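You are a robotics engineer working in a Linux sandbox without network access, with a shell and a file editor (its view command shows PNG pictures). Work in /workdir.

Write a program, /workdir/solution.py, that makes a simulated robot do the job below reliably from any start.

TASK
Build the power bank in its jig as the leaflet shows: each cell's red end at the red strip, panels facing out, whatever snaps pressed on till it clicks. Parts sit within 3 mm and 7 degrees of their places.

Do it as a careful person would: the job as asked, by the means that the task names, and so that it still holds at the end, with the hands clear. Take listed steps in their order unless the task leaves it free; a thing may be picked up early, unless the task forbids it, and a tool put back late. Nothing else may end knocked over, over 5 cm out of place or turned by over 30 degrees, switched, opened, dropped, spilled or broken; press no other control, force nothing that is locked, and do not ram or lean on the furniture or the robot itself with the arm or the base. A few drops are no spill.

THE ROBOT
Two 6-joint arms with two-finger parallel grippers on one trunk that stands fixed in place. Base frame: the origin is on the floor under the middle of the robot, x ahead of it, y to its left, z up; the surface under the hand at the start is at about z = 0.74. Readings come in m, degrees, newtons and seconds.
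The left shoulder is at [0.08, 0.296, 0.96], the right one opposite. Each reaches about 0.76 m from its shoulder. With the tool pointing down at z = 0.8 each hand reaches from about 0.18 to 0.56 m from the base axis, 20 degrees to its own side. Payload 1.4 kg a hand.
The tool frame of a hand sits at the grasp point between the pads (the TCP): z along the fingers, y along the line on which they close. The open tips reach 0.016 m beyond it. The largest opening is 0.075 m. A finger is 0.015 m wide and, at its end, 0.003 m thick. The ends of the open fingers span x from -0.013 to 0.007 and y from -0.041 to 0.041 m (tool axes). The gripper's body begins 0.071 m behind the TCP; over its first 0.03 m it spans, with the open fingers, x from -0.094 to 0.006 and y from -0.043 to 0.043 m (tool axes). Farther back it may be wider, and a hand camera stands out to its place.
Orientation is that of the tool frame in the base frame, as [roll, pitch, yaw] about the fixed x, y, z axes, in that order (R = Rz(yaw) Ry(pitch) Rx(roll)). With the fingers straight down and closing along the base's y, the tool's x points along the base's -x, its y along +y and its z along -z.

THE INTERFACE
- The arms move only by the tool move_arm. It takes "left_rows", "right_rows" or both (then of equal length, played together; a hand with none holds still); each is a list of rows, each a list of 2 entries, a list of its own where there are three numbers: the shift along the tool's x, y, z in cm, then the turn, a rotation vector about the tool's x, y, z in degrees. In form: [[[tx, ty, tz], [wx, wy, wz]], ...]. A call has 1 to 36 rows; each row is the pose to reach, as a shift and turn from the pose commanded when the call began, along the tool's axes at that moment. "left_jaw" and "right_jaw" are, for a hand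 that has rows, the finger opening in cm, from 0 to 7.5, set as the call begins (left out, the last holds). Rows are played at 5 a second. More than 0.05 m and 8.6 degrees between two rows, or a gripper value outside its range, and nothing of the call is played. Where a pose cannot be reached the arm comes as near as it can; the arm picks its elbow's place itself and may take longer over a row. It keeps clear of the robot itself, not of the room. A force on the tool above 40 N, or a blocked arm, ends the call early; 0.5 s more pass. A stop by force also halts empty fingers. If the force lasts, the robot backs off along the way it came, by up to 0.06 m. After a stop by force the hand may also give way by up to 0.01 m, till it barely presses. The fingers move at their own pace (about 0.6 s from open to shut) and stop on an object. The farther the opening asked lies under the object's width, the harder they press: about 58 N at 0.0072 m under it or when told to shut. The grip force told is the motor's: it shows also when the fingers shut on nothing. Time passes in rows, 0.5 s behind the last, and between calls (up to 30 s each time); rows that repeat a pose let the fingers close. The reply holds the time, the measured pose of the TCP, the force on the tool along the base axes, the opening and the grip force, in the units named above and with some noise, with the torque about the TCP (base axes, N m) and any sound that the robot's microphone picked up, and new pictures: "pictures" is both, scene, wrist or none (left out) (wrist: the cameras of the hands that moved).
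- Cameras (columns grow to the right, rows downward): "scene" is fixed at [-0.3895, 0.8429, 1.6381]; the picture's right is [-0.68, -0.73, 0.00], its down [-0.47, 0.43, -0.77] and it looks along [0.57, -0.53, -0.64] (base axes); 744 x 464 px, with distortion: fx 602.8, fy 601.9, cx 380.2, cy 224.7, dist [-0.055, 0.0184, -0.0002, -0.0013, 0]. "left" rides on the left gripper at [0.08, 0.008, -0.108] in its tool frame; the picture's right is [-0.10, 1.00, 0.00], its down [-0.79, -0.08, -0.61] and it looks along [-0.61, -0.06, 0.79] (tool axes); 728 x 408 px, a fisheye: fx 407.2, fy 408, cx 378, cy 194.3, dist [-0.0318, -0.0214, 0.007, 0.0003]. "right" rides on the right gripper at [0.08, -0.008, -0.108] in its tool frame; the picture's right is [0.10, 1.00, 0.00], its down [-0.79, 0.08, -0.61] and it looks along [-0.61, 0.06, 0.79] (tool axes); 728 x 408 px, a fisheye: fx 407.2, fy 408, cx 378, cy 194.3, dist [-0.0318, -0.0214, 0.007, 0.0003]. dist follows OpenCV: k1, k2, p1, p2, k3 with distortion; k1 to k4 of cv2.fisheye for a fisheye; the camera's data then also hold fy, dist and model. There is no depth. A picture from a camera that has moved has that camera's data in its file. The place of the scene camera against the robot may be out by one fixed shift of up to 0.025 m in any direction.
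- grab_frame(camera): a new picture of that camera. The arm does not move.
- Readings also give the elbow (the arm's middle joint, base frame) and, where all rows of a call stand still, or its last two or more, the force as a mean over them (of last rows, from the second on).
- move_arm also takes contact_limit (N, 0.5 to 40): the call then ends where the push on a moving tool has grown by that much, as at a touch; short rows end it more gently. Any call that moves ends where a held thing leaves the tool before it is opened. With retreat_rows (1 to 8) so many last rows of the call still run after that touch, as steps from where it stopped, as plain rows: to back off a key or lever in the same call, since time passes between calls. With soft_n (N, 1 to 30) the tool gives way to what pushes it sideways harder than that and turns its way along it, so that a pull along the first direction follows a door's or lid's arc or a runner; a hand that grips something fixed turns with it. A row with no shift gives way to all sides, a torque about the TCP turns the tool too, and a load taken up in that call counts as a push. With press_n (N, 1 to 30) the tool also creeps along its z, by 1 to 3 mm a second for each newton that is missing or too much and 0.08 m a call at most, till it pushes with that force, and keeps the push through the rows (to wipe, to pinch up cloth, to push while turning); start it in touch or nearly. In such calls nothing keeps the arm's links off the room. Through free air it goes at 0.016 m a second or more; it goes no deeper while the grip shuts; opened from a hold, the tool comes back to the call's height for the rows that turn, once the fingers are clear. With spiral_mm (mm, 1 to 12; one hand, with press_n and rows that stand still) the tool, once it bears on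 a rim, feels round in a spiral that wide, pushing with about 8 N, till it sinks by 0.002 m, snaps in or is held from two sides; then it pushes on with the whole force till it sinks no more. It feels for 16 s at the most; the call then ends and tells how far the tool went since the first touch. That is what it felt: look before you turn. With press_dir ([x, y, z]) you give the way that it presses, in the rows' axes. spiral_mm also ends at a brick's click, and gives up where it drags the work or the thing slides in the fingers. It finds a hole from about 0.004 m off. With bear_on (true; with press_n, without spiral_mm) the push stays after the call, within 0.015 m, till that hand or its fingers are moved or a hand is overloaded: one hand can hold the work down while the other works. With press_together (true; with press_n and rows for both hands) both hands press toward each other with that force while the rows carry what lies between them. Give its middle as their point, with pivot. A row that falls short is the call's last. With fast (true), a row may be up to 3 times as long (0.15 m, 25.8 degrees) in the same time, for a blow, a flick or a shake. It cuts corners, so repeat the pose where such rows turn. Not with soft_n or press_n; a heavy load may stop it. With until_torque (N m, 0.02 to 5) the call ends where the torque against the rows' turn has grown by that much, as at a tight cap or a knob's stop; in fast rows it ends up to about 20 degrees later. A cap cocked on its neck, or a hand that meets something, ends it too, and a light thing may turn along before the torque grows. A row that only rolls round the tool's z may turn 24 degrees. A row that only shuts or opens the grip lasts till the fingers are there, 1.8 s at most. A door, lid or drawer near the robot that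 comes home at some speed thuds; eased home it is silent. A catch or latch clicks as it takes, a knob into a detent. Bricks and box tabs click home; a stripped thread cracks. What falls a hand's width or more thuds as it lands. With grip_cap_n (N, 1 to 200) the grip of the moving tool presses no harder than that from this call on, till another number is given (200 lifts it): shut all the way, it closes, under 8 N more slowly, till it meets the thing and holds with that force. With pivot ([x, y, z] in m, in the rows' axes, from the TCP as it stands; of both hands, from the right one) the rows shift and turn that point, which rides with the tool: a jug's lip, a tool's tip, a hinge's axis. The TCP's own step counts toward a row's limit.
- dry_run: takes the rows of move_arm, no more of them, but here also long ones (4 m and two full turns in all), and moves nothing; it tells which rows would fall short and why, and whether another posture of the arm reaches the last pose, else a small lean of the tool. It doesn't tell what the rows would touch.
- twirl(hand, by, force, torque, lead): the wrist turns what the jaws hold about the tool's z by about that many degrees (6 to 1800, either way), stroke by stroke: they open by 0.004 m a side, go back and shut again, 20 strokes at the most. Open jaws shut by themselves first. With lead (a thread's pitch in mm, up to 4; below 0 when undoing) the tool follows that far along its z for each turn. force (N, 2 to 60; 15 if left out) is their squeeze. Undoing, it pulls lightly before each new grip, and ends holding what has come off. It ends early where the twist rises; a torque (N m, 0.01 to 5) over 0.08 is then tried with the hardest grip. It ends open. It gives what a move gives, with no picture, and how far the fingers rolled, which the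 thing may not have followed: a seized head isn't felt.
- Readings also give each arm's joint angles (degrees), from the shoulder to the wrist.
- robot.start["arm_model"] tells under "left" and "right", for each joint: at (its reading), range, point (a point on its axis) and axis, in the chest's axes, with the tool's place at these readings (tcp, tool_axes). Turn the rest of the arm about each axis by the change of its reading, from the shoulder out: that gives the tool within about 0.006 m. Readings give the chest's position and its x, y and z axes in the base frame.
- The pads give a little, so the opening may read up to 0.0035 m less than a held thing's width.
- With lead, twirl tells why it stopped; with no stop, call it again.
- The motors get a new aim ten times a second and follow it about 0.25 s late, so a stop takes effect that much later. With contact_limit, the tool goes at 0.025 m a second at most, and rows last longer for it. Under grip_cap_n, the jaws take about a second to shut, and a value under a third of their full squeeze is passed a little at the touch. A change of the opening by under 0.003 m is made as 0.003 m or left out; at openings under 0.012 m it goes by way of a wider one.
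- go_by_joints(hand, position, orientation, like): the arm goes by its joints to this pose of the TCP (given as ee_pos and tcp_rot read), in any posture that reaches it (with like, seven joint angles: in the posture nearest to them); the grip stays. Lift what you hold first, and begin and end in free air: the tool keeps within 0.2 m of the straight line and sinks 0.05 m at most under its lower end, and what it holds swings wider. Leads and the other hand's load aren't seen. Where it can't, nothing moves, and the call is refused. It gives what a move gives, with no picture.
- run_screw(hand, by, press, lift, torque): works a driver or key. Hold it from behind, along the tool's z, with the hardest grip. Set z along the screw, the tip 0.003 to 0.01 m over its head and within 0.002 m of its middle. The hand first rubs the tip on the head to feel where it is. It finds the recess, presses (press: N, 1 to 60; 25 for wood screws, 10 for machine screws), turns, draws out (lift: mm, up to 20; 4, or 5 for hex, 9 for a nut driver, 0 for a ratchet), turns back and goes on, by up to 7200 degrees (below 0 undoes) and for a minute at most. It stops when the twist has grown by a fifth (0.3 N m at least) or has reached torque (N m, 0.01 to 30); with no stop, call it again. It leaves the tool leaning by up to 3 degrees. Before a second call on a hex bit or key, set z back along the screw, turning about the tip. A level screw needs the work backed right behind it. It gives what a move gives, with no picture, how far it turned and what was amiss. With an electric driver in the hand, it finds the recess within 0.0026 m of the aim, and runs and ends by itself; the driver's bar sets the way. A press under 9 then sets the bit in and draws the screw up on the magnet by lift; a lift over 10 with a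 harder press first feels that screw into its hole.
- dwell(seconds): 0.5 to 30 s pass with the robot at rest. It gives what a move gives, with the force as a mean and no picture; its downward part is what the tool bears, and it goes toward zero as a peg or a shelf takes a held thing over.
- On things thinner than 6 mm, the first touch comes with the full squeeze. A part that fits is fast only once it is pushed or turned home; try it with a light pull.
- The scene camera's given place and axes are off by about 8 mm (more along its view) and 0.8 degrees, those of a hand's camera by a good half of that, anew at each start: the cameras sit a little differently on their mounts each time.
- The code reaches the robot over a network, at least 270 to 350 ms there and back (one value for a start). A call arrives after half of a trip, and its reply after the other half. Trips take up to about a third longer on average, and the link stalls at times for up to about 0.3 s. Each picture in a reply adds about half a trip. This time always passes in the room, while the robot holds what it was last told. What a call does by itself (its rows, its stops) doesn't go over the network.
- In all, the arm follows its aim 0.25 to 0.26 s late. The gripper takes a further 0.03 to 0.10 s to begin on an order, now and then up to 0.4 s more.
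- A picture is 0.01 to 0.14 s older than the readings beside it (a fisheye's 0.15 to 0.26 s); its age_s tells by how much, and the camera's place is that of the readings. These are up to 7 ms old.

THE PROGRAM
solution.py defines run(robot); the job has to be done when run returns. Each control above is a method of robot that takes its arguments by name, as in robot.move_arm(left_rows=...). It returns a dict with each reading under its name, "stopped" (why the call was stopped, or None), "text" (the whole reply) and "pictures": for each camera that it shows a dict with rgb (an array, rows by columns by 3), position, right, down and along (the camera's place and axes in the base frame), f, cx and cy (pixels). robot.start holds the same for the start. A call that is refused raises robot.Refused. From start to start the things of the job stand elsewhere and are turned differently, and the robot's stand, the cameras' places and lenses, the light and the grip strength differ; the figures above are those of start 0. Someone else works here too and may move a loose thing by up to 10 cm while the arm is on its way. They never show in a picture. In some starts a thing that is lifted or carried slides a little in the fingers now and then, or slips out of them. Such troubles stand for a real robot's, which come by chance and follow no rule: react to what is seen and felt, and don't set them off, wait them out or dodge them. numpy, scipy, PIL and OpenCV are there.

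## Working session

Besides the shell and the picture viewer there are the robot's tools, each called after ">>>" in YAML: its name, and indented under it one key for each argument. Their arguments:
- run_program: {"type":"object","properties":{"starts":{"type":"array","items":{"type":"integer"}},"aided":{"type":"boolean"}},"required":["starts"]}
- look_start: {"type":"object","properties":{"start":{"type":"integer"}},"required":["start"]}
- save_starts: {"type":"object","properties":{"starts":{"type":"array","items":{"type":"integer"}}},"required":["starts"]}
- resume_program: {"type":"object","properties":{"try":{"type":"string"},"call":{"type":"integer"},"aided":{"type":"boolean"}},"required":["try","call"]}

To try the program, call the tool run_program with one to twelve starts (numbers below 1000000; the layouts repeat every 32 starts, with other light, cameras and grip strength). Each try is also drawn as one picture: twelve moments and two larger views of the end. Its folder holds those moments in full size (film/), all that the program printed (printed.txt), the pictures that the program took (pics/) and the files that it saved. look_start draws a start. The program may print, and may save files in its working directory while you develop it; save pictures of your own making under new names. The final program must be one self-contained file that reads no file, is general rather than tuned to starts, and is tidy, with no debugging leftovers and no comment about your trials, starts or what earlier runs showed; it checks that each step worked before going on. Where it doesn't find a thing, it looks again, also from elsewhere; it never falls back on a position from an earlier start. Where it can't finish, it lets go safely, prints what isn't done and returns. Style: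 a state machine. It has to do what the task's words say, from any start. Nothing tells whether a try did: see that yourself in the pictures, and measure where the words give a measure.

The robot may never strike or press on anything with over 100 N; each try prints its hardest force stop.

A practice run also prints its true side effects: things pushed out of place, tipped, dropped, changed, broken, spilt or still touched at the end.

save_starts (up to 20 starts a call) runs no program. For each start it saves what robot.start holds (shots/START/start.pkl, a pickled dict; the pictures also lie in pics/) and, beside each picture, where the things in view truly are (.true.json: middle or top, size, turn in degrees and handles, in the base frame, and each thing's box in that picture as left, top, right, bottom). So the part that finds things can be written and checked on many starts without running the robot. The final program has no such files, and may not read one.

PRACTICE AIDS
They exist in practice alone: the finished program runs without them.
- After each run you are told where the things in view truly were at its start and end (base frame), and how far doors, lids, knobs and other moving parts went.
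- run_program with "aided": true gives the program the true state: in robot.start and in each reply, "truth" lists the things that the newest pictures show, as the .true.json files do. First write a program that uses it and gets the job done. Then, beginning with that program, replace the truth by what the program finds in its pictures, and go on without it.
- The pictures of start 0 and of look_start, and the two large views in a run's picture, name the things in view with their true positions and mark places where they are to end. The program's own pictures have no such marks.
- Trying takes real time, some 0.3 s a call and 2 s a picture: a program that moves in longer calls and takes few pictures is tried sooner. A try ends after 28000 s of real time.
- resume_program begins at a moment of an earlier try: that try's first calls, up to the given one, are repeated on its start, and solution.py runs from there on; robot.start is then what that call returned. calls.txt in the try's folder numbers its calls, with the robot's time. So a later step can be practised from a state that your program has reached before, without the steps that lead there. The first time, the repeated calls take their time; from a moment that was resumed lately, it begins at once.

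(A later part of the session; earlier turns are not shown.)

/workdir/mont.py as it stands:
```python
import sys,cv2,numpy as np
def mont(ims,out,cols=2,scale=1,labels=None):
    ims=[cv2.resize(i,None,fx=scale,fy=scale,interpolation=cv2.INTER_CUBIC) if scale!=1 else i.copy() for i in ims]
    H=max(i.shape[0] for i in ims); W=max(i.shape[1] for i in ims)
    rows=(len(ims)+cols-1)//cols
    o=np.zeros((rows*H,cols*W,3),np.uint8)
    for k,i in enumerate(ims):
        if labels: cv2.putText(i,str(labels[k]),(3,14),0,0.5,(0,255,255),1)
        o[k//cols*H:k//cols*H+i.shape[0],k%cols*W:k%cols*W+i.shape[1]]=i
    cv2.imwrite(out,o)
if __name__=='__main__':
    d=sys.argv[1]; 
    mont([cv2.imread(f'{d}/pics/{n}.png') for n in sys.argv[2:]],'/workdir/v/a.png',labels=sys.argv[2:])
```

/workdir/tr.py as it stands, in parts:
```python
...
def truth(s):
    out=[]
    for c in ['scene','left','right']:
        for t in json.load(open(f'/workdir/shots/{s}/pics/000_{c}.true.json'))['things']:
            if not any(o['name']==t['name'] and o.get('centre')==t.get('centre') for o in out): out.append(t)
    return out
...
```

```bash
cd /workdir; cat src/f_arm.py src/g_parts.py src/h_find.py; cat dev.py
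```

```text
class Arm:
    """One arm: its readings, the joint angles last commanded, and what has been learnt of its errors."""

    def __init__(self, hand, start):
        self.hand, self.side = hand, SIDE[hand]
        self.base = np.array(start["chest position"]).round(3) + [0.06, 0.3 * self.side, 0]
        self.errors = np.r_[np.zeros(6), 0.07, 0.35, 0.7] * DEG
        self.mount, self.wood = nominal_mount(hand), None
        self.holding, self.grasp = None, None
        self.read(start)
        self.aim, self.jaw = self.q, self.opening

    def read(self, reply):
        R = Rotation.from_euler("xyz", reply[self.hand + "_tcp_rot"], degrees=True).as_matrix()
        self.q = solve_joints(self.base, pose(R, reply[self.hand + "_ee_pos"]))
        self.opening = reply[self.hand + "_width"]

    def flex(self, q, errors):
        """By how much the links truly lie off the motors' angles: fixed offsets and sag under their weight."""
        return errors[:6] + np.r_[0, errors[6:], 0, 0] * gravity_torques(self.base, q)

    def pose_at(self, q, errors=None):
        return chain(self.base, q + self.flex(q, self.errors if errors is None else errors))[0]

    def joints_for(self, T):
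        q = solve_joints(self.base, T)
        return q - self.flex(q - self.flex(q, self.errors), self.errors)

    def leeway(self, T):
        """The joints' leeway at one pose or an array of them."""
        return leeway(solve_joints(self.base, T) - self.errors[:6] - np.r_[0, self.errors[6:] * [11, 4.6, 0], 0, 0])

    @property
    def pose(self):
        return self.pose_at(self.q)

    def torques(self, q, force, point):
        """The joints' torques with which a point of the hand pushes with that force."""
        _, places, axes = chain(self.base, q)
        return np.cross(axes, point - places) @ force


class View(Picture):
    """A picture with the arm's state at the time."""

    def __init__(self, arm, data):
        super().__init__(data)
        self.arm, self.q, self.opening, self.hues = arm, arm.q, arm.opening, None

    def mask_fingers(self):
        hide_fingers(self, inv(self.arm.mount), self.arm.hand, self.opening)
        return self

    @property
    def camera(self):
        return self.arm.pose_at(self.q) @ self.arm.mount

    def arm_doubt(self, T, mm=1.0, degrees=0.25):
        """What the arm's unknown errors add to the covariance of a pose T in the camera."""
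        return carried(spread(mm, degrees), inv(self.arm.mount @ T))


class Survey:
    """A Kalman filter over both arms' errors and the places of the fixed things."""

    def __init__(self, arms):
        self.arms, self.fixtures = list(arms), []
        self.state = np.concatenate([arm.errors for arm in self.arms] + [[TABLE_Z]])
        arm_spread = np.array([1.0, 1.2, 1.5, 2.0, 2.0, 2.0, 0.04, 0.15, 0.4]) * DEG
        self.cov = np.diag(np.r_[arm_spread, arm_spread, 0.7 * MM] ** 2)

    def add(self, fixture):
        self.fixtures.append(fixture)
        self.state = np.r_[self.state, fixture.pose[:2, 3], heading(fixture.pose)]
        self.cov = np.pad(self.cov, (0, 3))
        self.cov[-3:, -3:] = np.diag([0.05, 0.05, 10 * DEG]) ** 2

    def place(self, fixture, state):
        x, y, yaw = state[19 + 3 * self.fixtures.index(fixture):][:3]
        return pose(rot(Z * yaw), (x, y, state[18]))

    def expect(self, view, fixture):
        """The fixture's pose in the camera, and how that changes with the state."""
        def seen(state):
            errors = state[9 * self.arms.index(view.arm):][:9]
            return inv(view.arm.pose_at(view.q, errors) @ view.arm.mount) @ self.place(fixture, state)

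        T = seen(self.state)
        return T, np.array([to_twist(inv(T) @ seen(self.state + 1e-5 * step)) for step in np.eye(len(self.state))]).T / 1e-5

    def prior(self, view, fixture):
        T, jacobian = self.expect(view, fixture)
        return T, jacobian @ self.cov @ jacobian.T + view.arm_doubt(T, 1.5, 0.4)

    def learn(self, view, fixture, fit):
        noise = 6 * fit.cov + view.arm_doubt(fit.T, 0.7, 0.2)
        before = self.state
        for _ in range(3):
            T, jacobian = self.expect(view, fixture)
            gain = self.cov @ jacobian.T @ np.linalg.inv(jacobian @ self.cov @ jacobian.T + noise)
            self.state = before + gain @ (to_twist(inv(T) @ fit.T) + jacobian @ (self.state - before))
        self.cov = self.cov - gain @ jacobian @ self.cov
        self.cov = (self.cov + self.cov.T) / 2
        for number, arm in enumerate(self.arms):
            arm.errors = self.state[9 * number:][:9]
        for known in self.fixtures:
            known.pose = self.place(known, self.state)


# ---------------------------------------------------------------- the parts, their seats and the ways to hold them

PAD_OUTLINE = np.array([(6.8, 16), (-5, 16), (-17, 2), (-26, -11)]) * MM
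PITCHES = np.arange(-35, 36, 7)
HALF_TURN = turn(Z, np.pi)


class Grasps:
    """Poses of the tool in a part's frame, each with the width that it grips and a cost."""

    def __init__(self):
        self.poses, self.widths, self.costs = np.zeros((0, 4, 4)), np.zeros(0), np.zeros(0)

    def add(self, across, down, width, spots, pitches=PITCHES):
        """Grasps that close along `across` and come from above along `down`, leaning by each pitch.
        A spot (x, y, z, cost) is where the fingers' lowest corner reaches."""
        poses, costs = [], []
        for y in (across, -across):
            for pitch in pitches:
                R = np.column_stack([np.cross(y, down), y, down]) @ rot(-Y * pitch * DEG)
                corners = PAD_OUTLINE[:, :1] * R[:, 0] + PAD_OUTLINE[:, 1:] * R[:, 2]
                pad = R @ [0, 0, 11 * MM]
                pad += down * ((corners @ down).max() - pad @ down)
                for *spot, cost in spots:
                    poses.append(pose(R, np.array(spot) * MM - pad))
                    costs.append(cost + (pitch / 30) ** 2)
        self.poses, self.costs = np.vstack([self.poses, poses]), np.r_[self.costs, costs]
        self.widths = np.r_[self.widths, np.full(len(poses), width * MM)]
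        return self


class Kind:
    """What the parts of one kind have in common.

    hue: the colour to look for.  rests: the turns in which it may lie on the table.
    twins: the turns that leave it as it was.  entry: how far over its seat it meets the guides.
    drop: how far over its seat it may be let go.  presses: where to press on its top."""

    def __init__(self, name, shape, hue, grasps, seats, entry, drop, presses, rests=(np.eye(4),), twins=(np.eye(4),)):
        self.name, self.shape, self.hue, self.grasps = name, shape, hue, grasps
        self.seats = [shift(*np.array(seat) * MM) for seat in seats]
        self.entry, self.drop, self.presses = entry * MM, drop * MM, np.array(presses) * MM
        self.rests, self.twins = list(rests), list(twins)

    def half_height(self, T):
        return -(self.shape.points @ T[2, :3]).min()


def quarter_turns(axis, quarters=(1, 2, 3)):
    return [np.eye(4)] + [turn(axis, q * np.pi / 2) for q in quarters]


def strip_kind(name, colour, hue, side):
    grasps = Grasps().add(Y, -Z, 3.3, [(x, 0, 0.6, (x / 45) ** 2) for x in np.arange(-55, 56, 11)])
    return Kind(name, strip_shape(colour), hue, grasps, [(BAY, 34.8 * side, 17.6)], 11, 3.5, [(-35, 0, 8.6), (35, 0, 8.6)],
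                quarter_turns(X, [1]), [np.eye(4), HALF_TURN])


def panel_kind(name, shape, hue, end):
    grasps = Grasps().add(X, -Z, 3.6, [(0, y, 1.5, (y / 15) ** 2) for y in np.arange(-14, 15, 7)])
    return Kind(name, shape, hue, grasps, [(103.4 * end, 0, 21.1)], 10.8, 3, [(0, 0, 12.1)], quarter_turns(Y, [1, 3]))


def cell_kind():
    grasps = Grasps().add(X, -Z, 18, [(0, y, -4, (y / 20) ** 2) for y in np.arange(-18, 19, 6)])
    return Kind("cell", cell_shape(), "green", grasps, [(x, 0, 18) for x in BAYS], 17.3, 4.5, [(0, 0, 9)])


def board_kind():
    grasps = Grasps().add(Y, -Z, 48, [(x, 0, -7.7, (x / 10) ** 2) for x in (-6, -3, 0, 3, 6)])
    grasps.add(X, -Z, 34, [(0, y, -7.7, 2 + (y / 10) ** 2) for y in (-8, 0, 8)])
    return Kind("circuit board", board_shape(), "green", grasps, [(80, 0, 18)], 4.4, 1, [(-9, 0, -0.6)], quarter_turns(Y, [2]))


def display_kind():
    grasps = Grasps()
    for down, cost in ((-Z, 0), (X, 0.3), (-X, 0.3), (Z, 0.3)):
        grasps.add(Y, down, 27, [(*(3 * down), cost)])
        grasps.add(np.cross(Y, down), down, 14, [(*(3 * down + y * Y), cost + 0.3 + (y / 8) ** 2) for y in (-5, 0, 5)])
    return Kind("display", display_shape(), "pale", grasps, [(71, 0, 24.5)], 3, 1, [(0, 0, 7)],
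                quarter_turns(Y), [np.eye(4), HALF_TURN])


def bar_kind():
    grasps = Grasps().add(Y, -Z, 12, [(x, 0, -2.8, (x / 40) ** 2) for x in np.arange(-60, 61, 10)])
    return Kind("bar", bar_shape(), "yellow", grasps, [(BAY, 16 * s, 30.2) for s in BOTH], 3.8, 1.5,
                [(-66, 0, 2.5), (66, 0, 2.5)], twins=[np.eye(4), HALF_TURN])


def lid_kind():
    grasps = Grasps().add(Y, -Z, 13.4, [(x, 0, 4, (x / 22) ** 2) for x in np.arange(-30, 31, 10)])
    return Kind("lid", lid_shape(), "blue", grasps, [(0, 0, 42)], 13.5, 2, [(0, 0, 20)])


def button_kind():
    grasps = Grasps().add(Y, -Z, 15, [(0, 0, -2.5, 0)]).add(Y, Z, 15, [(0, 0, 2.5, 0.3)]).add(Y, X, 15, [(3.5, 0, 0, 0.3)])
    return Kind("button", button_shape(), "red", grasps, [(-78.2, 0, 42)], 6, 1, [(0, 0, 5.4)],
                quarter_turns(Y, [1, 2]), [turn(Z, angle * DEG) for angle in range(0, 360, 15)])


class Body:
    """A thing in the room; a part also has its kind and, once built in, its seat."""

    def __init__(self, shape, T, kind=None):
        self.shape, self.pose, self.kind, self.seat = shape, T, kind, None


# ---------------------------------------------------------------- finding things by their colour

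HUES = ["other", "green", "blue", "red", "yellow", "orange", "pale", "black"]
HUE_OF = {GREEN: "green", DARK_GREEN: "green", BLUE: "blue", RED: "red", YELLOW: "yellow", ORANGE: "orange",
          WHITE: "pale", GREY: "pale", FLOOR: "pale", METAL: "pale", LAMP_RIM: "pale", BLACK: "black", SCREEN: "black"}
WORK_AREA = np.array([(0.13, -0.68), (0.86, 0.76)])


def chroma(rgb):
    logs = np.log(rgb.astype(np.float32) + 4)
    return np.stack([logs[..., 0] - logs[..., 1], logs[..., 1] - logs[..., 2], logs.mean(-1)], -1)


def wood_colour(views):
    """The table's colour as this camera shows it: the white balance for all its pictures."""
    values = np.vstack([chroma(view.rgb[::4, ::4])[view.hidden[::4, ::4] == 0] for view in views])
    return np.median(values[(abs(values[:, 0] - 0.33) < 0.22) & (abs(values[:, 1] - 0.52) < 0.28)], 0)


def hue_map(view):
    if view.hues is None:
        u, v, light = np.moveaxis(chroma(cv2.GaussianBlur(view.rgb, (0, 0), 0.7)) - view.arm.wood, -1, 0)
        tests = [(u < -0.55) & (v > -0.17), (u < -0.35) & (v < -0.6) & (light > -1.3), u > 0.72, (v > 0.55) & (u < 0.08),
                 (v > 0.35) & (u > 0.22), (u < -0.09) & (v < -0.16) & (light > -0.9), (light < -0.9) & (u < 0.08) & (v < 0.05)]
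        view.hues = np.select(tests, range(1, len(HUES))).astype(np.uint8)
    return view.hues


def hues_of(colours):
    hues = np.zeros(len(colours), np.uint8)
    for colour, hue in HUE_OF.items():
        hues[(colours == colour).all(1)] = HUES.index(hue)
    return hues


def hues_at(view, pixels):
    u, v = np.round(pixels[..., 0]).astype(int), np.round(pixels[..., 1]).astype(int)
    return hue_map(view)[v.clip(0, view.height - 1), u.clip(0, view.width - 1)]


def on_level(view, pixels, height):
    camera = view.camera
    rays = view.rays(pixels.astype(float)) @ camera[:3, :3].T
    return camera[:3, 3] + rays * ((height - camera[2, 3]) / np.minimum(rays[:, 2], -0.05))[:, None]


def hull_mask(view, shape, T, margin):
    """The pixels within a margin of the outline of a shape at the pose T in the camera."""
    mask = np.zeros_like(view.hidden)
    seen = apply(T, shape.points)
    pixels = view.project(seen[seen[:, 2] > 0.02])
    if len(pixels):
        cv2.fillConvexPoly(mask, cv2.convexHull(np.round(pixels).astype(np.int32)), 1)
        mask = cv2.dilate(mask, np.ones((2 * int(margin * view.focal[0] / norm(T[:3, 3]) + 1) + 1,) * 2, np.uint8))
    return mask > 0


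def stains(view, hue, taken, height, least):
    """Table points of each patch of that hue that is not taken and covers at least so many square metres."""
    mask = (hue_map(view) == HUES.index(hue)) & (view.hidden == 0) & ~taken
    _, labels, stats, _ = cv2.connectedComponentsWithStats(cv2.dilate(mask.astype(np.uint8), np.ones((5, 5), np.uint8)))
    for label in np.flatnonzero(stats[1:, cv2.CC_STAT_AREA] > 70) + 1:
        points = on_level(view, np.argwhere(mask & (labels == label))[:, ::-1], height)
        middle = np.median(points, 0)
        range_ = norm(middle - view.camera[:3, 3])
        inside = (middle[:2] > WORK_AREA[0]).all() and (middle[:2] < WORK_AREA[1]).all()
        if inside and range_ < 0.62 and len(points) * (range_ / view.focal[0]) ** 2 > least:
            yield points


def stencil(shape, rest):
    """Points on the top of a resting shape with their hues, and points round it."""
    corners = apply(rest, shape.points)
    low, high = corners.min(0), corners.max(0)
    draws = np.random.default_rng(0).uniform(low, high, (300, 3))
    eye, turned = 10 * Z, inv(rest)
    rays = unit(draws * [1, 1, 0] - eye)
    depth, colour, _ = shape.cast(apply(turned, eye), rays @ rest[:3, :3])
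    hues = hues_of(colour)
    chosen = np.flatnonzero(np.isfinite(depth) & (hues > 0))[:60]
    tops = eye + rays[chosen] * (depth[chosen, None] + min(3 * MM, (high - low).min() / 2))
    around = unit(np.random.default_rng(1).normal(size=(30, 2)))
    around = around / np.abs(around).max(1, keepdims=True) * (high[:2] + 7 * MM)
    return tops, hues[chosen], np.c_[around, np.zeros(30)]


def best_placing(view, shape, hue, rest, height, points, taken):
    """The place and turn in which a resting shape best covers a patch of colour."""
    tops, hues, around = stencil(shape, rest)
    probes = np.vstack([tops, around])
    rng, to_camera = np.random.default_rng(0), inv(view.camera)
    main = np.linalg.eigh(np.cov(points[:, :2].T))[1][:, 1]
    yaws = np.r_[rng.uniform(0, 2 * np.pi, 600), np.arctan2(main[1], main[0]) + rng.integers(0, 4, 300) * np.pi / 2]
    anchors = tops[rng.integers(0, len(tops), len(yaws))]
    turned = (anchors[:, 0] + 1j * anchors[:, 1]) * np.exp(1j * yaws)
    trials = np.c_[points[rng.integers(0, len(points), len(yaws)), :2] - np.c_[turned.real, turned.imag], yaws]
    for step in (6, 4, 2.5, 1.5, 1):
        flat = (probes[:, 0] + 1j * probes[:, 1]) * np.exp(1j * trials[:, 2:]) + trials[:, :1] + 1j * trials[:, 1:2]
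        pixels = view.project(apply(to_camera, np.stack(np.broadcast_arrays(flat.real, flat.imag, probes[:, 2] + height), -1)))
        found, shown = hues_at(view, pixels), view.shows(pixels)
        u, v = np.round(pixels).astype(int).transpose(2, 0, 1)
        shown &= ~taken[v.clip(0, view.height - 1), u.clip(0, view.width - 1)]
        n = len(tops)
        votes = (np.where(found[:, :n] == hues, 1, -0.5) * shown[:, :n]).mean(1)
        votes -= 0.5 * ((found[:, n:] == HUES.index(hue)) & shown[:, n:]).mean(1)
        best = trials[np.argsort(-votes)[:30]]
        sizes = step * MM * np.array([1, 1, 1 / np.abs(tops[:, :2]).max()])
        trials = np.vstack([best, np.repeat(best, 10, 0) + rng.normal(size=(300, 3)) * sizes])
    return pose(rot(Z * best[0, 2]), (*best[0, :2], height)) @ rest


def likeness(view, shape, T, others=()):
    """How well the picture's colours agree with a shape at the pose T in the camera, and how much of it shows."""
    corners = view.project(apply(T, shape.points))
    pixels = np.random.default_rng(0).uniform(corners.min(0), corners.max(0), (1500, 2))
    rays = view.rays(pixels)
    depth, colour, _ = shape.cast(inv(T)[:3, 3], rays @ T[:3, :3])
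    hues = hues_of(colour)
    own = np.isfinite(depth) & (hues > 0)
    shown = own & view.shows(pixels) & (render(others, rays, Z)[0] > depth - MM)
    if shown.sum() < 5:
        return 0.0, 0.0
    return float((hues_at(view, pixels[shown]) == hues[shown]).mean()), shown.sum() / own.sum()
import sys,glob,pickle,time,os,json
_src=''.join(open(f).read() for f in sorted(glob.glob('/workdir/src/*.py')))
open('/tmp/_all.py','w').write(_src)
exec(compile(_src,'/tmp/_all.py','exec'))
from mont import mont
np.set_printoptions(precision=4, suppress=True, linewidth=170)
def camT(p): 
    R=np.stack([p['right'],p['down'],p['along']],1); u,_,v=np.linalg.svd(R); return pose(u@v,p['position'])
def meas(r,h): return pose(Rotation.from_euler('xyz',r[h+'_tcp_rot'],degrees=True).as_matrix(),r[h+'_ee_pos'])
def pics(run):
    L=pickle.load(open(f'/workdir/runs/{run}/log.pkl','rb')); o=[]
    last=None
    for r in L:
        if 'left_ee_pos' in r: last=r
        for c,p in (r.get('pictures') or {}).items():
            p['cam']=c; p['tag']=r.get('tag','start'); p['r']=last; p['truth']=r.get('truth'); o.append(p)
    return o
def overlay(pic,edge_sets,s=2,crop=None,gain=1.0,flip=True,pad=25):
    im=np.clip(pic.rgb[...,::-1].astype(np.float32)*gain,0,255).astype(np.uint8)
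    im=cv2.resize(im,None,fx=s,fy=s,interpolation=cv2.INTER_CUBIC)
    cols=[(0,255,0),(255,255,0),(255,0,255),(0,255,255)]
    allp=[]
    for k,e in enumerate(edge_sets):
        px=e if isinstance(e,np.ndarray) else e.pixels
        allp.append(px)
        for u,v in px:
            x,y=int(round((u+.5)*s-.5)),int(round((v+.5)*s-.5))
            im[max(y,0):y+(1 if s<2.5 else 2),max(x,0):x+(1 if s<2.5 else 2)]=cols[k%4]
    if crop is True:
        a=np.vstack(allp); lo=np.maximum(a.min(0)-pad,0); hi=a.max(0)+pad
        crop=(lo[0],hi[0],lo[1],hi[1])
    if crop is not None: im=im[int(crop[2]*s):int(crop[3]*s),int(crop[0]*s):int(crop[1]*s)]
    return np.ascontiguousarray(im[::-1,::-1] if flip else im)
from functools import lru_cache
@lru_cache(5)
def load(run):
    """pictures with calibrated mounts and masks"""
    P=pics(run); mounts={}
    for h in SIDE:
        l=[(Picture(p),p['r'][h+'_width']) for p in P if p['cam']==h and (p['tag'] in('jaw 4.5','jaw 7.5') or p['tag']=='start')]
        mounts[h]=find_mount(h,l)[0]
    for p in P:
        h=p['cam']
        if h in SIDE:
            p['mount']=mounts[h]; p['C']=meas(p['r'],h)@mounts[h]
    return P
def getpic(p):
    pic=Picture(p); hide_fingers(pic,inv(p['mount']),p['cam'],p['r'][p['cam']+'_width']); return pic
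def fitparams(make,par,free,views,iters=6,sig=3.0,cov=None,wd0=3,others=lambda i,T:()):
    """views: list of [pic,T,up,prior,cov]"""
    from scipy.spatial import cKDTree
    par=dict(par); p0=dict(par)
    for it in range(iters):
        S=make(par); Sd=[make({**par,k:par[k]+1e-4}) for k in free]; n=len(free); N=n+6*len(views)
        H=np.zeros((N,N)); b=np.zeros(N); sc=[]
        for i,v in enumerate(views):
            pic,T,up,pr,cv=v; I=np.linalg.inv(cv); sl=slice(n+6*i,n+6*i+6); H[sl,sl]+=I; b[sl]+=I@to_twist(inv(T)@pr)
            e=visible_edges(pic,S,T,up,others(i,T),limit=3000)
            if len(e.points)<8: continue
            eye=inv(T)[:3,3]; A=S.edges(eye)[0]; idx=cKDTree(A).query(e.points)[1]
            Jp=np.zeros((len(idx),n))
            for k,s in enumerate(Sd):
                B=s.edges(eye)[0]
                if len(B)==len(A): Jp[:,k]=((B-A)[idx]*e.jacobian[:,:3]).sum(1)/1e-4
            wd=max(0.8,wd0*0.7**it); o,m=e.search(pic,int(3*wd+2))
            lk=m*np.exp(-.5*(o/wd)**2); sh=lk/(lk.sum(1,keepdims=True)+.08)
            J=np.hstack([Jp,e.jacobian]); ix=np.r_[np.arange(n),np.arange(sl.start,sl.stop)]
            H[np.ix_(ix,ix)]+=(J.T*sh.sum(1))@J; b[ix]+=J.T@(sh*o).sum(1); sc.append((m*np.exp(-.5*(o/.9)**2)).max(1).mean())
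        for k,f in enumerate(free): H[k,k]+=1/sig**2; b[k]+=(p0[f]-par[f])/sig**2
        x=np.linalg.solve(H,b)
        for k,f in enumerate(free): par[f]+=x[k]
        for i,v in enumerate(views): v[1]=v[1]@from_twist(x[n+6*i:n+6*i+6])
    sd=np.sqrt(np.diag(np.linalg.inv(H)))
    print('score',round(np.mean(sc),3),round(np.min(sc),3),' '.join(f'{f}={par[f]:.2f}'+(f'(±{sd[k]:.1f})' if sd[k]>0.15 else '') for k,f in enumerate(free)))
    return par
def ovviews(run):
    """arms with calibrated mounts, and the overview views of a data run"""
    L=pickle.load(open(f'/workdir/runs/{run}/log.pkl','rb')); arms={h:Arm(h,L[0]) for h in SIDE}; views=[]; tr=[]
    for r in L:
        if 'left_ee_pos' in r:
            for a in arms.values(): a.read(r)
        tag=r.get('tag','start')
        for c,p in (r.get('pictures') or {}).items():
            if c in SIDE and (tag.startswith('ov') or tag in('start','jaw 7.5','jaw 4.5')): v=View(arms[c],p); v.tag=tag; views.append(v)
        if tag.startswith('ov') or tag=='start':
            for t in r.get('truth') or []:
                if not any(o['name']==t['name'] and norm(np.array(o['centre'])-t['centre'])<.008 for o in tr): tr.append(t)
    for h,a in arms.items():
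        a.mount,a.mscore=find_mount(h,[(v,v.opening) for v in views if v.arm is a and v.opening>0.04])
    V=[v.mask_fingers() for v in views if v.tag.startswith('ov')]
    for a in arms.values(): a.wood=wood_colour([v for v in V if v.arm is a])
    return arms,V,tr
OV=[f'009_start{s}' for s in (1,2,6,9,13,16,17,20,24,30)]+['007_start0','007_start25']

PAL=np.array([(90,70,50),(0,255,0),(0,80,255),(255,0,0),(255,255,0),(255,140,0),(255,255,255),(0,0,0)],np.uint8)
def huepic(v):
    im=PAL[hue_map(v)]; im[v.hidden>0]=(80,80,110); return im[::-1,::-1,::-1]
```

```bash
cd /workdir; ls; ls start0/pics runs | head -60; cat tr.py; cat ex/base.py; python3 -c "
from tr import truth
for t in truth(0): print(t)
"
```

```text
cover.py
crops.py
dev.py
ex
fh2.py
finger.pkl
fitfinger.py
fithousing.py
fitparts.py
fittray.py
hviews.pkl
hviews2.pkl
kcal.py
kin0.py
mont.py
ortho.py
pics
runs
shots
solution.py
src
start0
t.py
tr.py
tri.py
v
vis0.py
runs:
003_start18
004_start18
005_start18
005_start3
006_start8
007_start0
007_start16
007_start25
008_start8
009_start1
009_start13
009_start16
009_start17
009_start2
009_start20
009_start24
009_start30
009_start6
009_start9

start0/pics:
000_left.json
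000_left.png
000_right.json
000_right.png
000_scene.json
000_scene.png
import json,glob,pickle,numpy as np
def truth(s):
    out=[]
    for c in ['scene','left','right']:
        for t in json.load(open(f'/workdir/shots/{s}/pics/000_{c}.true.json'))['things']:
            if not any(o['name']==t['name'] and o.get('centre')==t.get('centre') for o in out): out.append(t)
    return out
if __name__=='__main__':
    import collections
    keys=set()
    by=collections.defaultdict(list)
    for s in range(32):
        for t in truth(s):
            keys|=set(t)
            by[t['name']].append((s,t))
    print(keys)
    for n,l in by.items():
        print('==',n,len(l),l[0][1]['size'])
        if n=='green cell': continue
        print(' | '.join(f"{s}: {t['centre'][0]:.3f} {t['centre'][1]:.3f} {t['centre'][2]:.3f} y{t['yaw']:.0f} t{t['tilt']}" for s,t in l))
import numpy as np, cv2, pickle, time
from scipy.spatial.transform import Rotation as Rot
np.set_printoptions(precision=4, suppress=True, linewidth=170)
rad=np.radians; deg=np.degrees
def Rz(a): c,s=np.cos(a),np.sin(a); return np.array([[c,-s,0],[s,c,0],[0,0,1.]])
def Ry(a): c,s=np.cos(a),np.sin(a); return np.array([[c,0,s],[0,1,0],[-s,0,c]])
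def Rx(a): c,s=np.cos(a),np.sin(a); return np.array([[1,0,0],[0,c,-s],[0,s,c]])
def TT(R=np.eye(3),p=(0,0,0)):
    T=np.eye(4); T[:3,:3]=R; T[:3,3]=p; return T
def inv(T): return TT(T[:3,:3].T,-T[:3,:3].T@T[:3,3])
def rv(R): return Rot.from_matrix(R).as_rotvec()
DOWN=np.diag([-1.,1,-1])
BASE={'left':np.array([.06,.3,.96]),'right':np.array([.06,-.3,.96])}
L0,L1,L2,L3,L4,L5,L6=.02,.264,.245,.06,.074,.1663,.0443
LO=rad([-140,-88,2,-88,-88,-118]); HI=rad([140,118,175,88,88,118])
def fk(h,q,jac=False):
    p=BASE[h].copy(); P=[p]; A=[np.array([0,0,1.])]; R=Rz(q[0])
    p=p+R@[L0,0,0]; P.append(p); A.append(R[:,1]); R=R@Ry(q[1])
    p=p+R@[0,0,L1]; P.append(p); A.append(R[:,1]); R=R@Ry(q[2])
    p=p+R@[-L3,0,L2]; P.append(p); A.append(R[:,1]); R=R@Ry(q[3])
    p=p+R@[0,0,L4]; P.append(p); A.append(R[:,0]); R=R@Rx(q[4])
    P.append(p); A.append(R[:,2]); R=R@Rz(q[5]); p=p+R@[L6,0,L5]
    if jac: return np.vstack([np.cross(A,p-np.array(P)).T,np.array(A).T])
    return TT(R,p)
def ik(h,T):
    R=T[:3,:3]; w=T[:3,3]-R@[L6,0,L5]-BASE[h]
    a=np.arctan2(w[1],w[0]); Rp=Rz(-a)@R; z=Rp[:,2]
    b=-np.arcsin(z[1]); ph=np.arctan2(z[0],z[2])%(2*np.pi)
    M=Rx(-b)@Ry(-ph)@Rp; g=np.arctan2(M[1,0],M[0,0])
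    r=np.hypot(w[0],w[1])-L0-L4*np.sin(ph); hh=w[2]-L4*np.cos(ph)
    Lf=np.hypot(L2,L3); c=(r*r+hh*hh-L1*L1-Lf*Lf)/(2*L1*Lf)
    if abs(c)>1: return None
    e=np.arccos(c); q2=np.arctan2(r,hh)-np.arctan2(Lf*np.sin(e),L1+Lf*np.cos(e)); q3=e+np.arctan2(L3,L2)
    return np.array([a,q2,q3,ph-q2-q3,b,g])
def reach(h,T,m=3):
    q=ik(h,T)
    return q is not None and (q>LO+rad(m)).all() and (q<HI-rad(m)).all() and q[2]>rad(28)
def meas(r,h): return TT(Rot.from_euler('xyz',r[h+'_tcp_rot'],degrees=True).as_matrix(),r[h+'_ee_pos'])
def wrench(r,h): return np.r_[r[h+'_contact_force'],r[h+'_ft_torque']]
def interp(A,B,ds=0.03,da=8):
    d=B[:3,3]-A[:3,3]; w=rv(A[:3,:3].T@B[:3,:3])
    n=int(max(1,np.ceil(np.linalg.norm(d)/ds),np.ceil(deg(np.linalg.norm(w))/da)))
    return [TT(A[:3,:3]@Rot.from_rotvec(w*i/n).as_matrix(),A[:3,3]+d*i/n) for i in range(1,n+1)]
class Ex:
    def __init__(s,robot):
        s.r=robot; s.last=robot.start; s.log=[robot.start]
        s.cmd={h:meas(robot.start,h) for h in BASE}
    def call(s,name,tag='',**k):
        r=getattr(s.r,name)(**k)
        r['tag']=tag; r['args']=(name,k); r['cmd']=dict(s.cmd)
        s.log.append(r)
        if 'left_ee_pos' in r: s.last=r
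        return r
    def play(s,h,Ts,tag='',quiet=False,**k):
        while len(Ts)>36:
            s.play(h,Ts[:30],tag,True); Ts=Ts[30:]
        rows=[]
        for T in Ts:
            D=inv(s.cmd[h])@T; rows.append([(D[:3,3]*100).tolist(),deg(rv(D[:3,:3])).tolist()])
        s.cmd[h]=Ts[-1]
        r=s.call('move_arm',tag,**{h+'_rows':rows},**k)
        if not quiet: s.show(h,tag)
        return r
    def show(s,h,tag=''):
        r=s.last; M=meas(r,h); qm=ik(h,M); qc=ik(h,s.cmd[h])
        print(tag,h[0],r['t'],M[:3,3],'dq',None if qm is None or qc is None else deg(qc-qm).round(2),'dp',((s.cmd[h][:3,3]-M[:3,3])*1e3).round(1),'F',wrench(r,h),'w',r[h+'_width'],r['stopped'] or '',[v for k,v in r.items() if 'reach' in k or 'sound' in k or 'heard' in k] or '')
    def go(s,h,T,tag='',hold=1,ds=0.03,**k):
        if not reach(h,T,1): print(tag,'UNREACHABLE',None if ik(h,T) is None else deg(ik(h,T))); return None
        Ts=interp(s.cmd[h],T,ds)
        if not all(reach(h,t,1) for t in Ts):
            qa,qb=ik(h,s.cmd[h]),ik(h,T); n=int(1.6*len(Ts))+2
            Ts=[fk(h,qa+(qb-qa)*i/n) for i in range(1,n+1)]
        return s.play(h,Ts+[T]*hold,tag,**k)
    def sync(s,h,T):
        s.cmd[h]=T
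        r=s.call('go_by_joints','sync',hand=h,position=T[:3,3].tolist(),orientation=Rot.from_matrix(T[:3,:3]).as_euler('xyz',degrees=True).tolist())
        s.show(h,'sync')
    def shot(s,h,tag=''):
        return s.call('grab_frame',tag,camera=h)
    def save(s,name='log.pkl'):
        pickle.dump(s.log,open(name,'wb'))
def tool(yaw,pitch=0,roll=0):
    return Rz(rad(yaw))@Ry(rad(-pitch))@Rx(rad(roll))@DOWN
def lookat(target,yaw,pitch,h,roll=0,off=0.0):
    """TCP at height h; the target is seen just past the fingertips, off = extra turn of the ray"""
    R=tool(yaw,pitch,roll); c=R@[0.08,0,-0.108]; d=R@[-np.sin(rad(28-off)),0,np.cos(rad(28-off))]
    t=(target[2]-(h+c[2]))/d[2]
    return TT(R,np.array(target)-d*t-c)
{'name': 'black contact strip', 'centre': [0.54, 0.417, 0.757], 'size': [0.14, 0.004, 0.018], 'yaw': -80.0, 'tilt': 0, 'foot_top_z': [0.748, 0.766], 'box': [198, 251, 249, 292]}
{'name': 'red contact strip', 'centre': [0.585, 0.425, 0.757], 'size': [0.14, 0.004, 0.018], 'yaw': -80.0, 'tilt': 0, 'foot_top_z': [0.748, 0.766], 'box': [183, 244, 234, 284]}
{'name': 'white lamp panel', 'centre': [0.316, -0.075, 0.76], 'size': [0.004, 0.06, 0.025], 'yaw': -101.0, 'tilt': 0, 'foot_top_z': [0.748, 0.773], 'box': [443, 209, 460, 230]}
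{'name': 'orange port panel', 'centre': [0.307, -0.124, 0.76], 'size': [0.004, 0.06, 0.025], 'yaw': -101.0, 'tilt': 0, 'foot_top_z': [0.748, 0.773], 'box': [458, 202, 476, 223]}
{'name': 'green circuit board', 'centre': [0.294, -0.188, 0.761], 'size': [0.034, 0.048, 0.01], 'yaw': -101.0, 'tilt': 0, 'foot_top_z': [0.756, 0.766], 'box': [476, 196, 499, 213]}
{'name': 'green cell', 'centre': [0.26, 0.55, 0.749], 'size': [0.018, 0.065, 0.018], 'yaw': 141.0, 'tilt': 0, 'foot_top_z': [0.74, 0.758], 'box': [227, 379, 264, 392]}
{'name': 'green cell', 'centre': [0.475, 0.566, 0.754], 'size': [0.018, 0.065, 0.018], 'yaw': 21.0, 'tilt': 15, 'foot_top_z': [0.738, 0.77], 'box': [165, 308, 191, 339]}
{'name': 'green cell', 'centre': [0.459, 0.456, 0.759], 'size': [0.018, 0.065, 0.018], 'yaw': -91.0, 'tilt': 108, 'foot_top_z': [0.746, 0.772], 'box': [219, 286, 239, 311]}
{'name': 'green cell', 'centre': [0.471, 0.381, 0.758], 'size': [0.018, 0.065, 0.018], 'yaw': -80.0, 'tilt': 0, 'foot_top_z': [0.749, 0.767], 'box': [243, 269, 269, 289]}
{'name': 'green cell', 'centre': [0.493, 0.335, 0.759], 'size': [0.018, 0.065, 0.018], 'yaw': -76.0, 'tilt': 27, 'foot_top_z': [0.745, 0.772], 'box': [254, 255, 281, 273]}
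{'name': 'green cell', 'centre': [0.274, 0.142, 0.749], 'size': [0.018, 0.065, 0.018], 'yaw': -65.0, 'tilt': 0, 'foot_top_z': [0.74, 0.758], 'box': [384, 267, 393, 277]}
{'name': 'charge display', 'centre': [0.576, -0.205, 0.747], 'size': [0.014, 0.027, 0.014], 'yaw': 156.0, 'tilt': 0, 'foot_top_z': [0.74, 0.754]}
{'name': 'yellow cell bar', 'centre': [0.367, -0.207, 0.758], 'size': [0.16, 0.012, 0.005], 'yaw': -101.0, 'tilt': 0, 'foot_top_z': [0.756, 0.761], 'box': [444, 177, 495, 201]}
{'name': 'yellow cell bar', 'centre': [0.414, -0.217, 0.758], 'size': [0.16, 0.012, 0.005], 'yaw': -101.0, 'tilt': 0, 'foot_top_z': [0.756, 0.761], 'box': [441, 169, 483, 189]}
{'name': 'power bank lid', 'centre': [0.547, 0.034, 0.762], 'size': [0.216, 0.08, 0.044], 'yaw': -99.0, 'tilt': 0, 'foot_top_z': [0.74, 0.783], 'box': [308, 177, 397, 226]}
{'name': 'red lamp button', 'centre': [0.371, -0.338, 0.753], 'size': [0.015, 0.015, 0.011], 'yaw': 13.0, 'tilt': 0, 'foot_top_z': [0.748, 0.759], 'box': [497, 167, 503, 174]}
```

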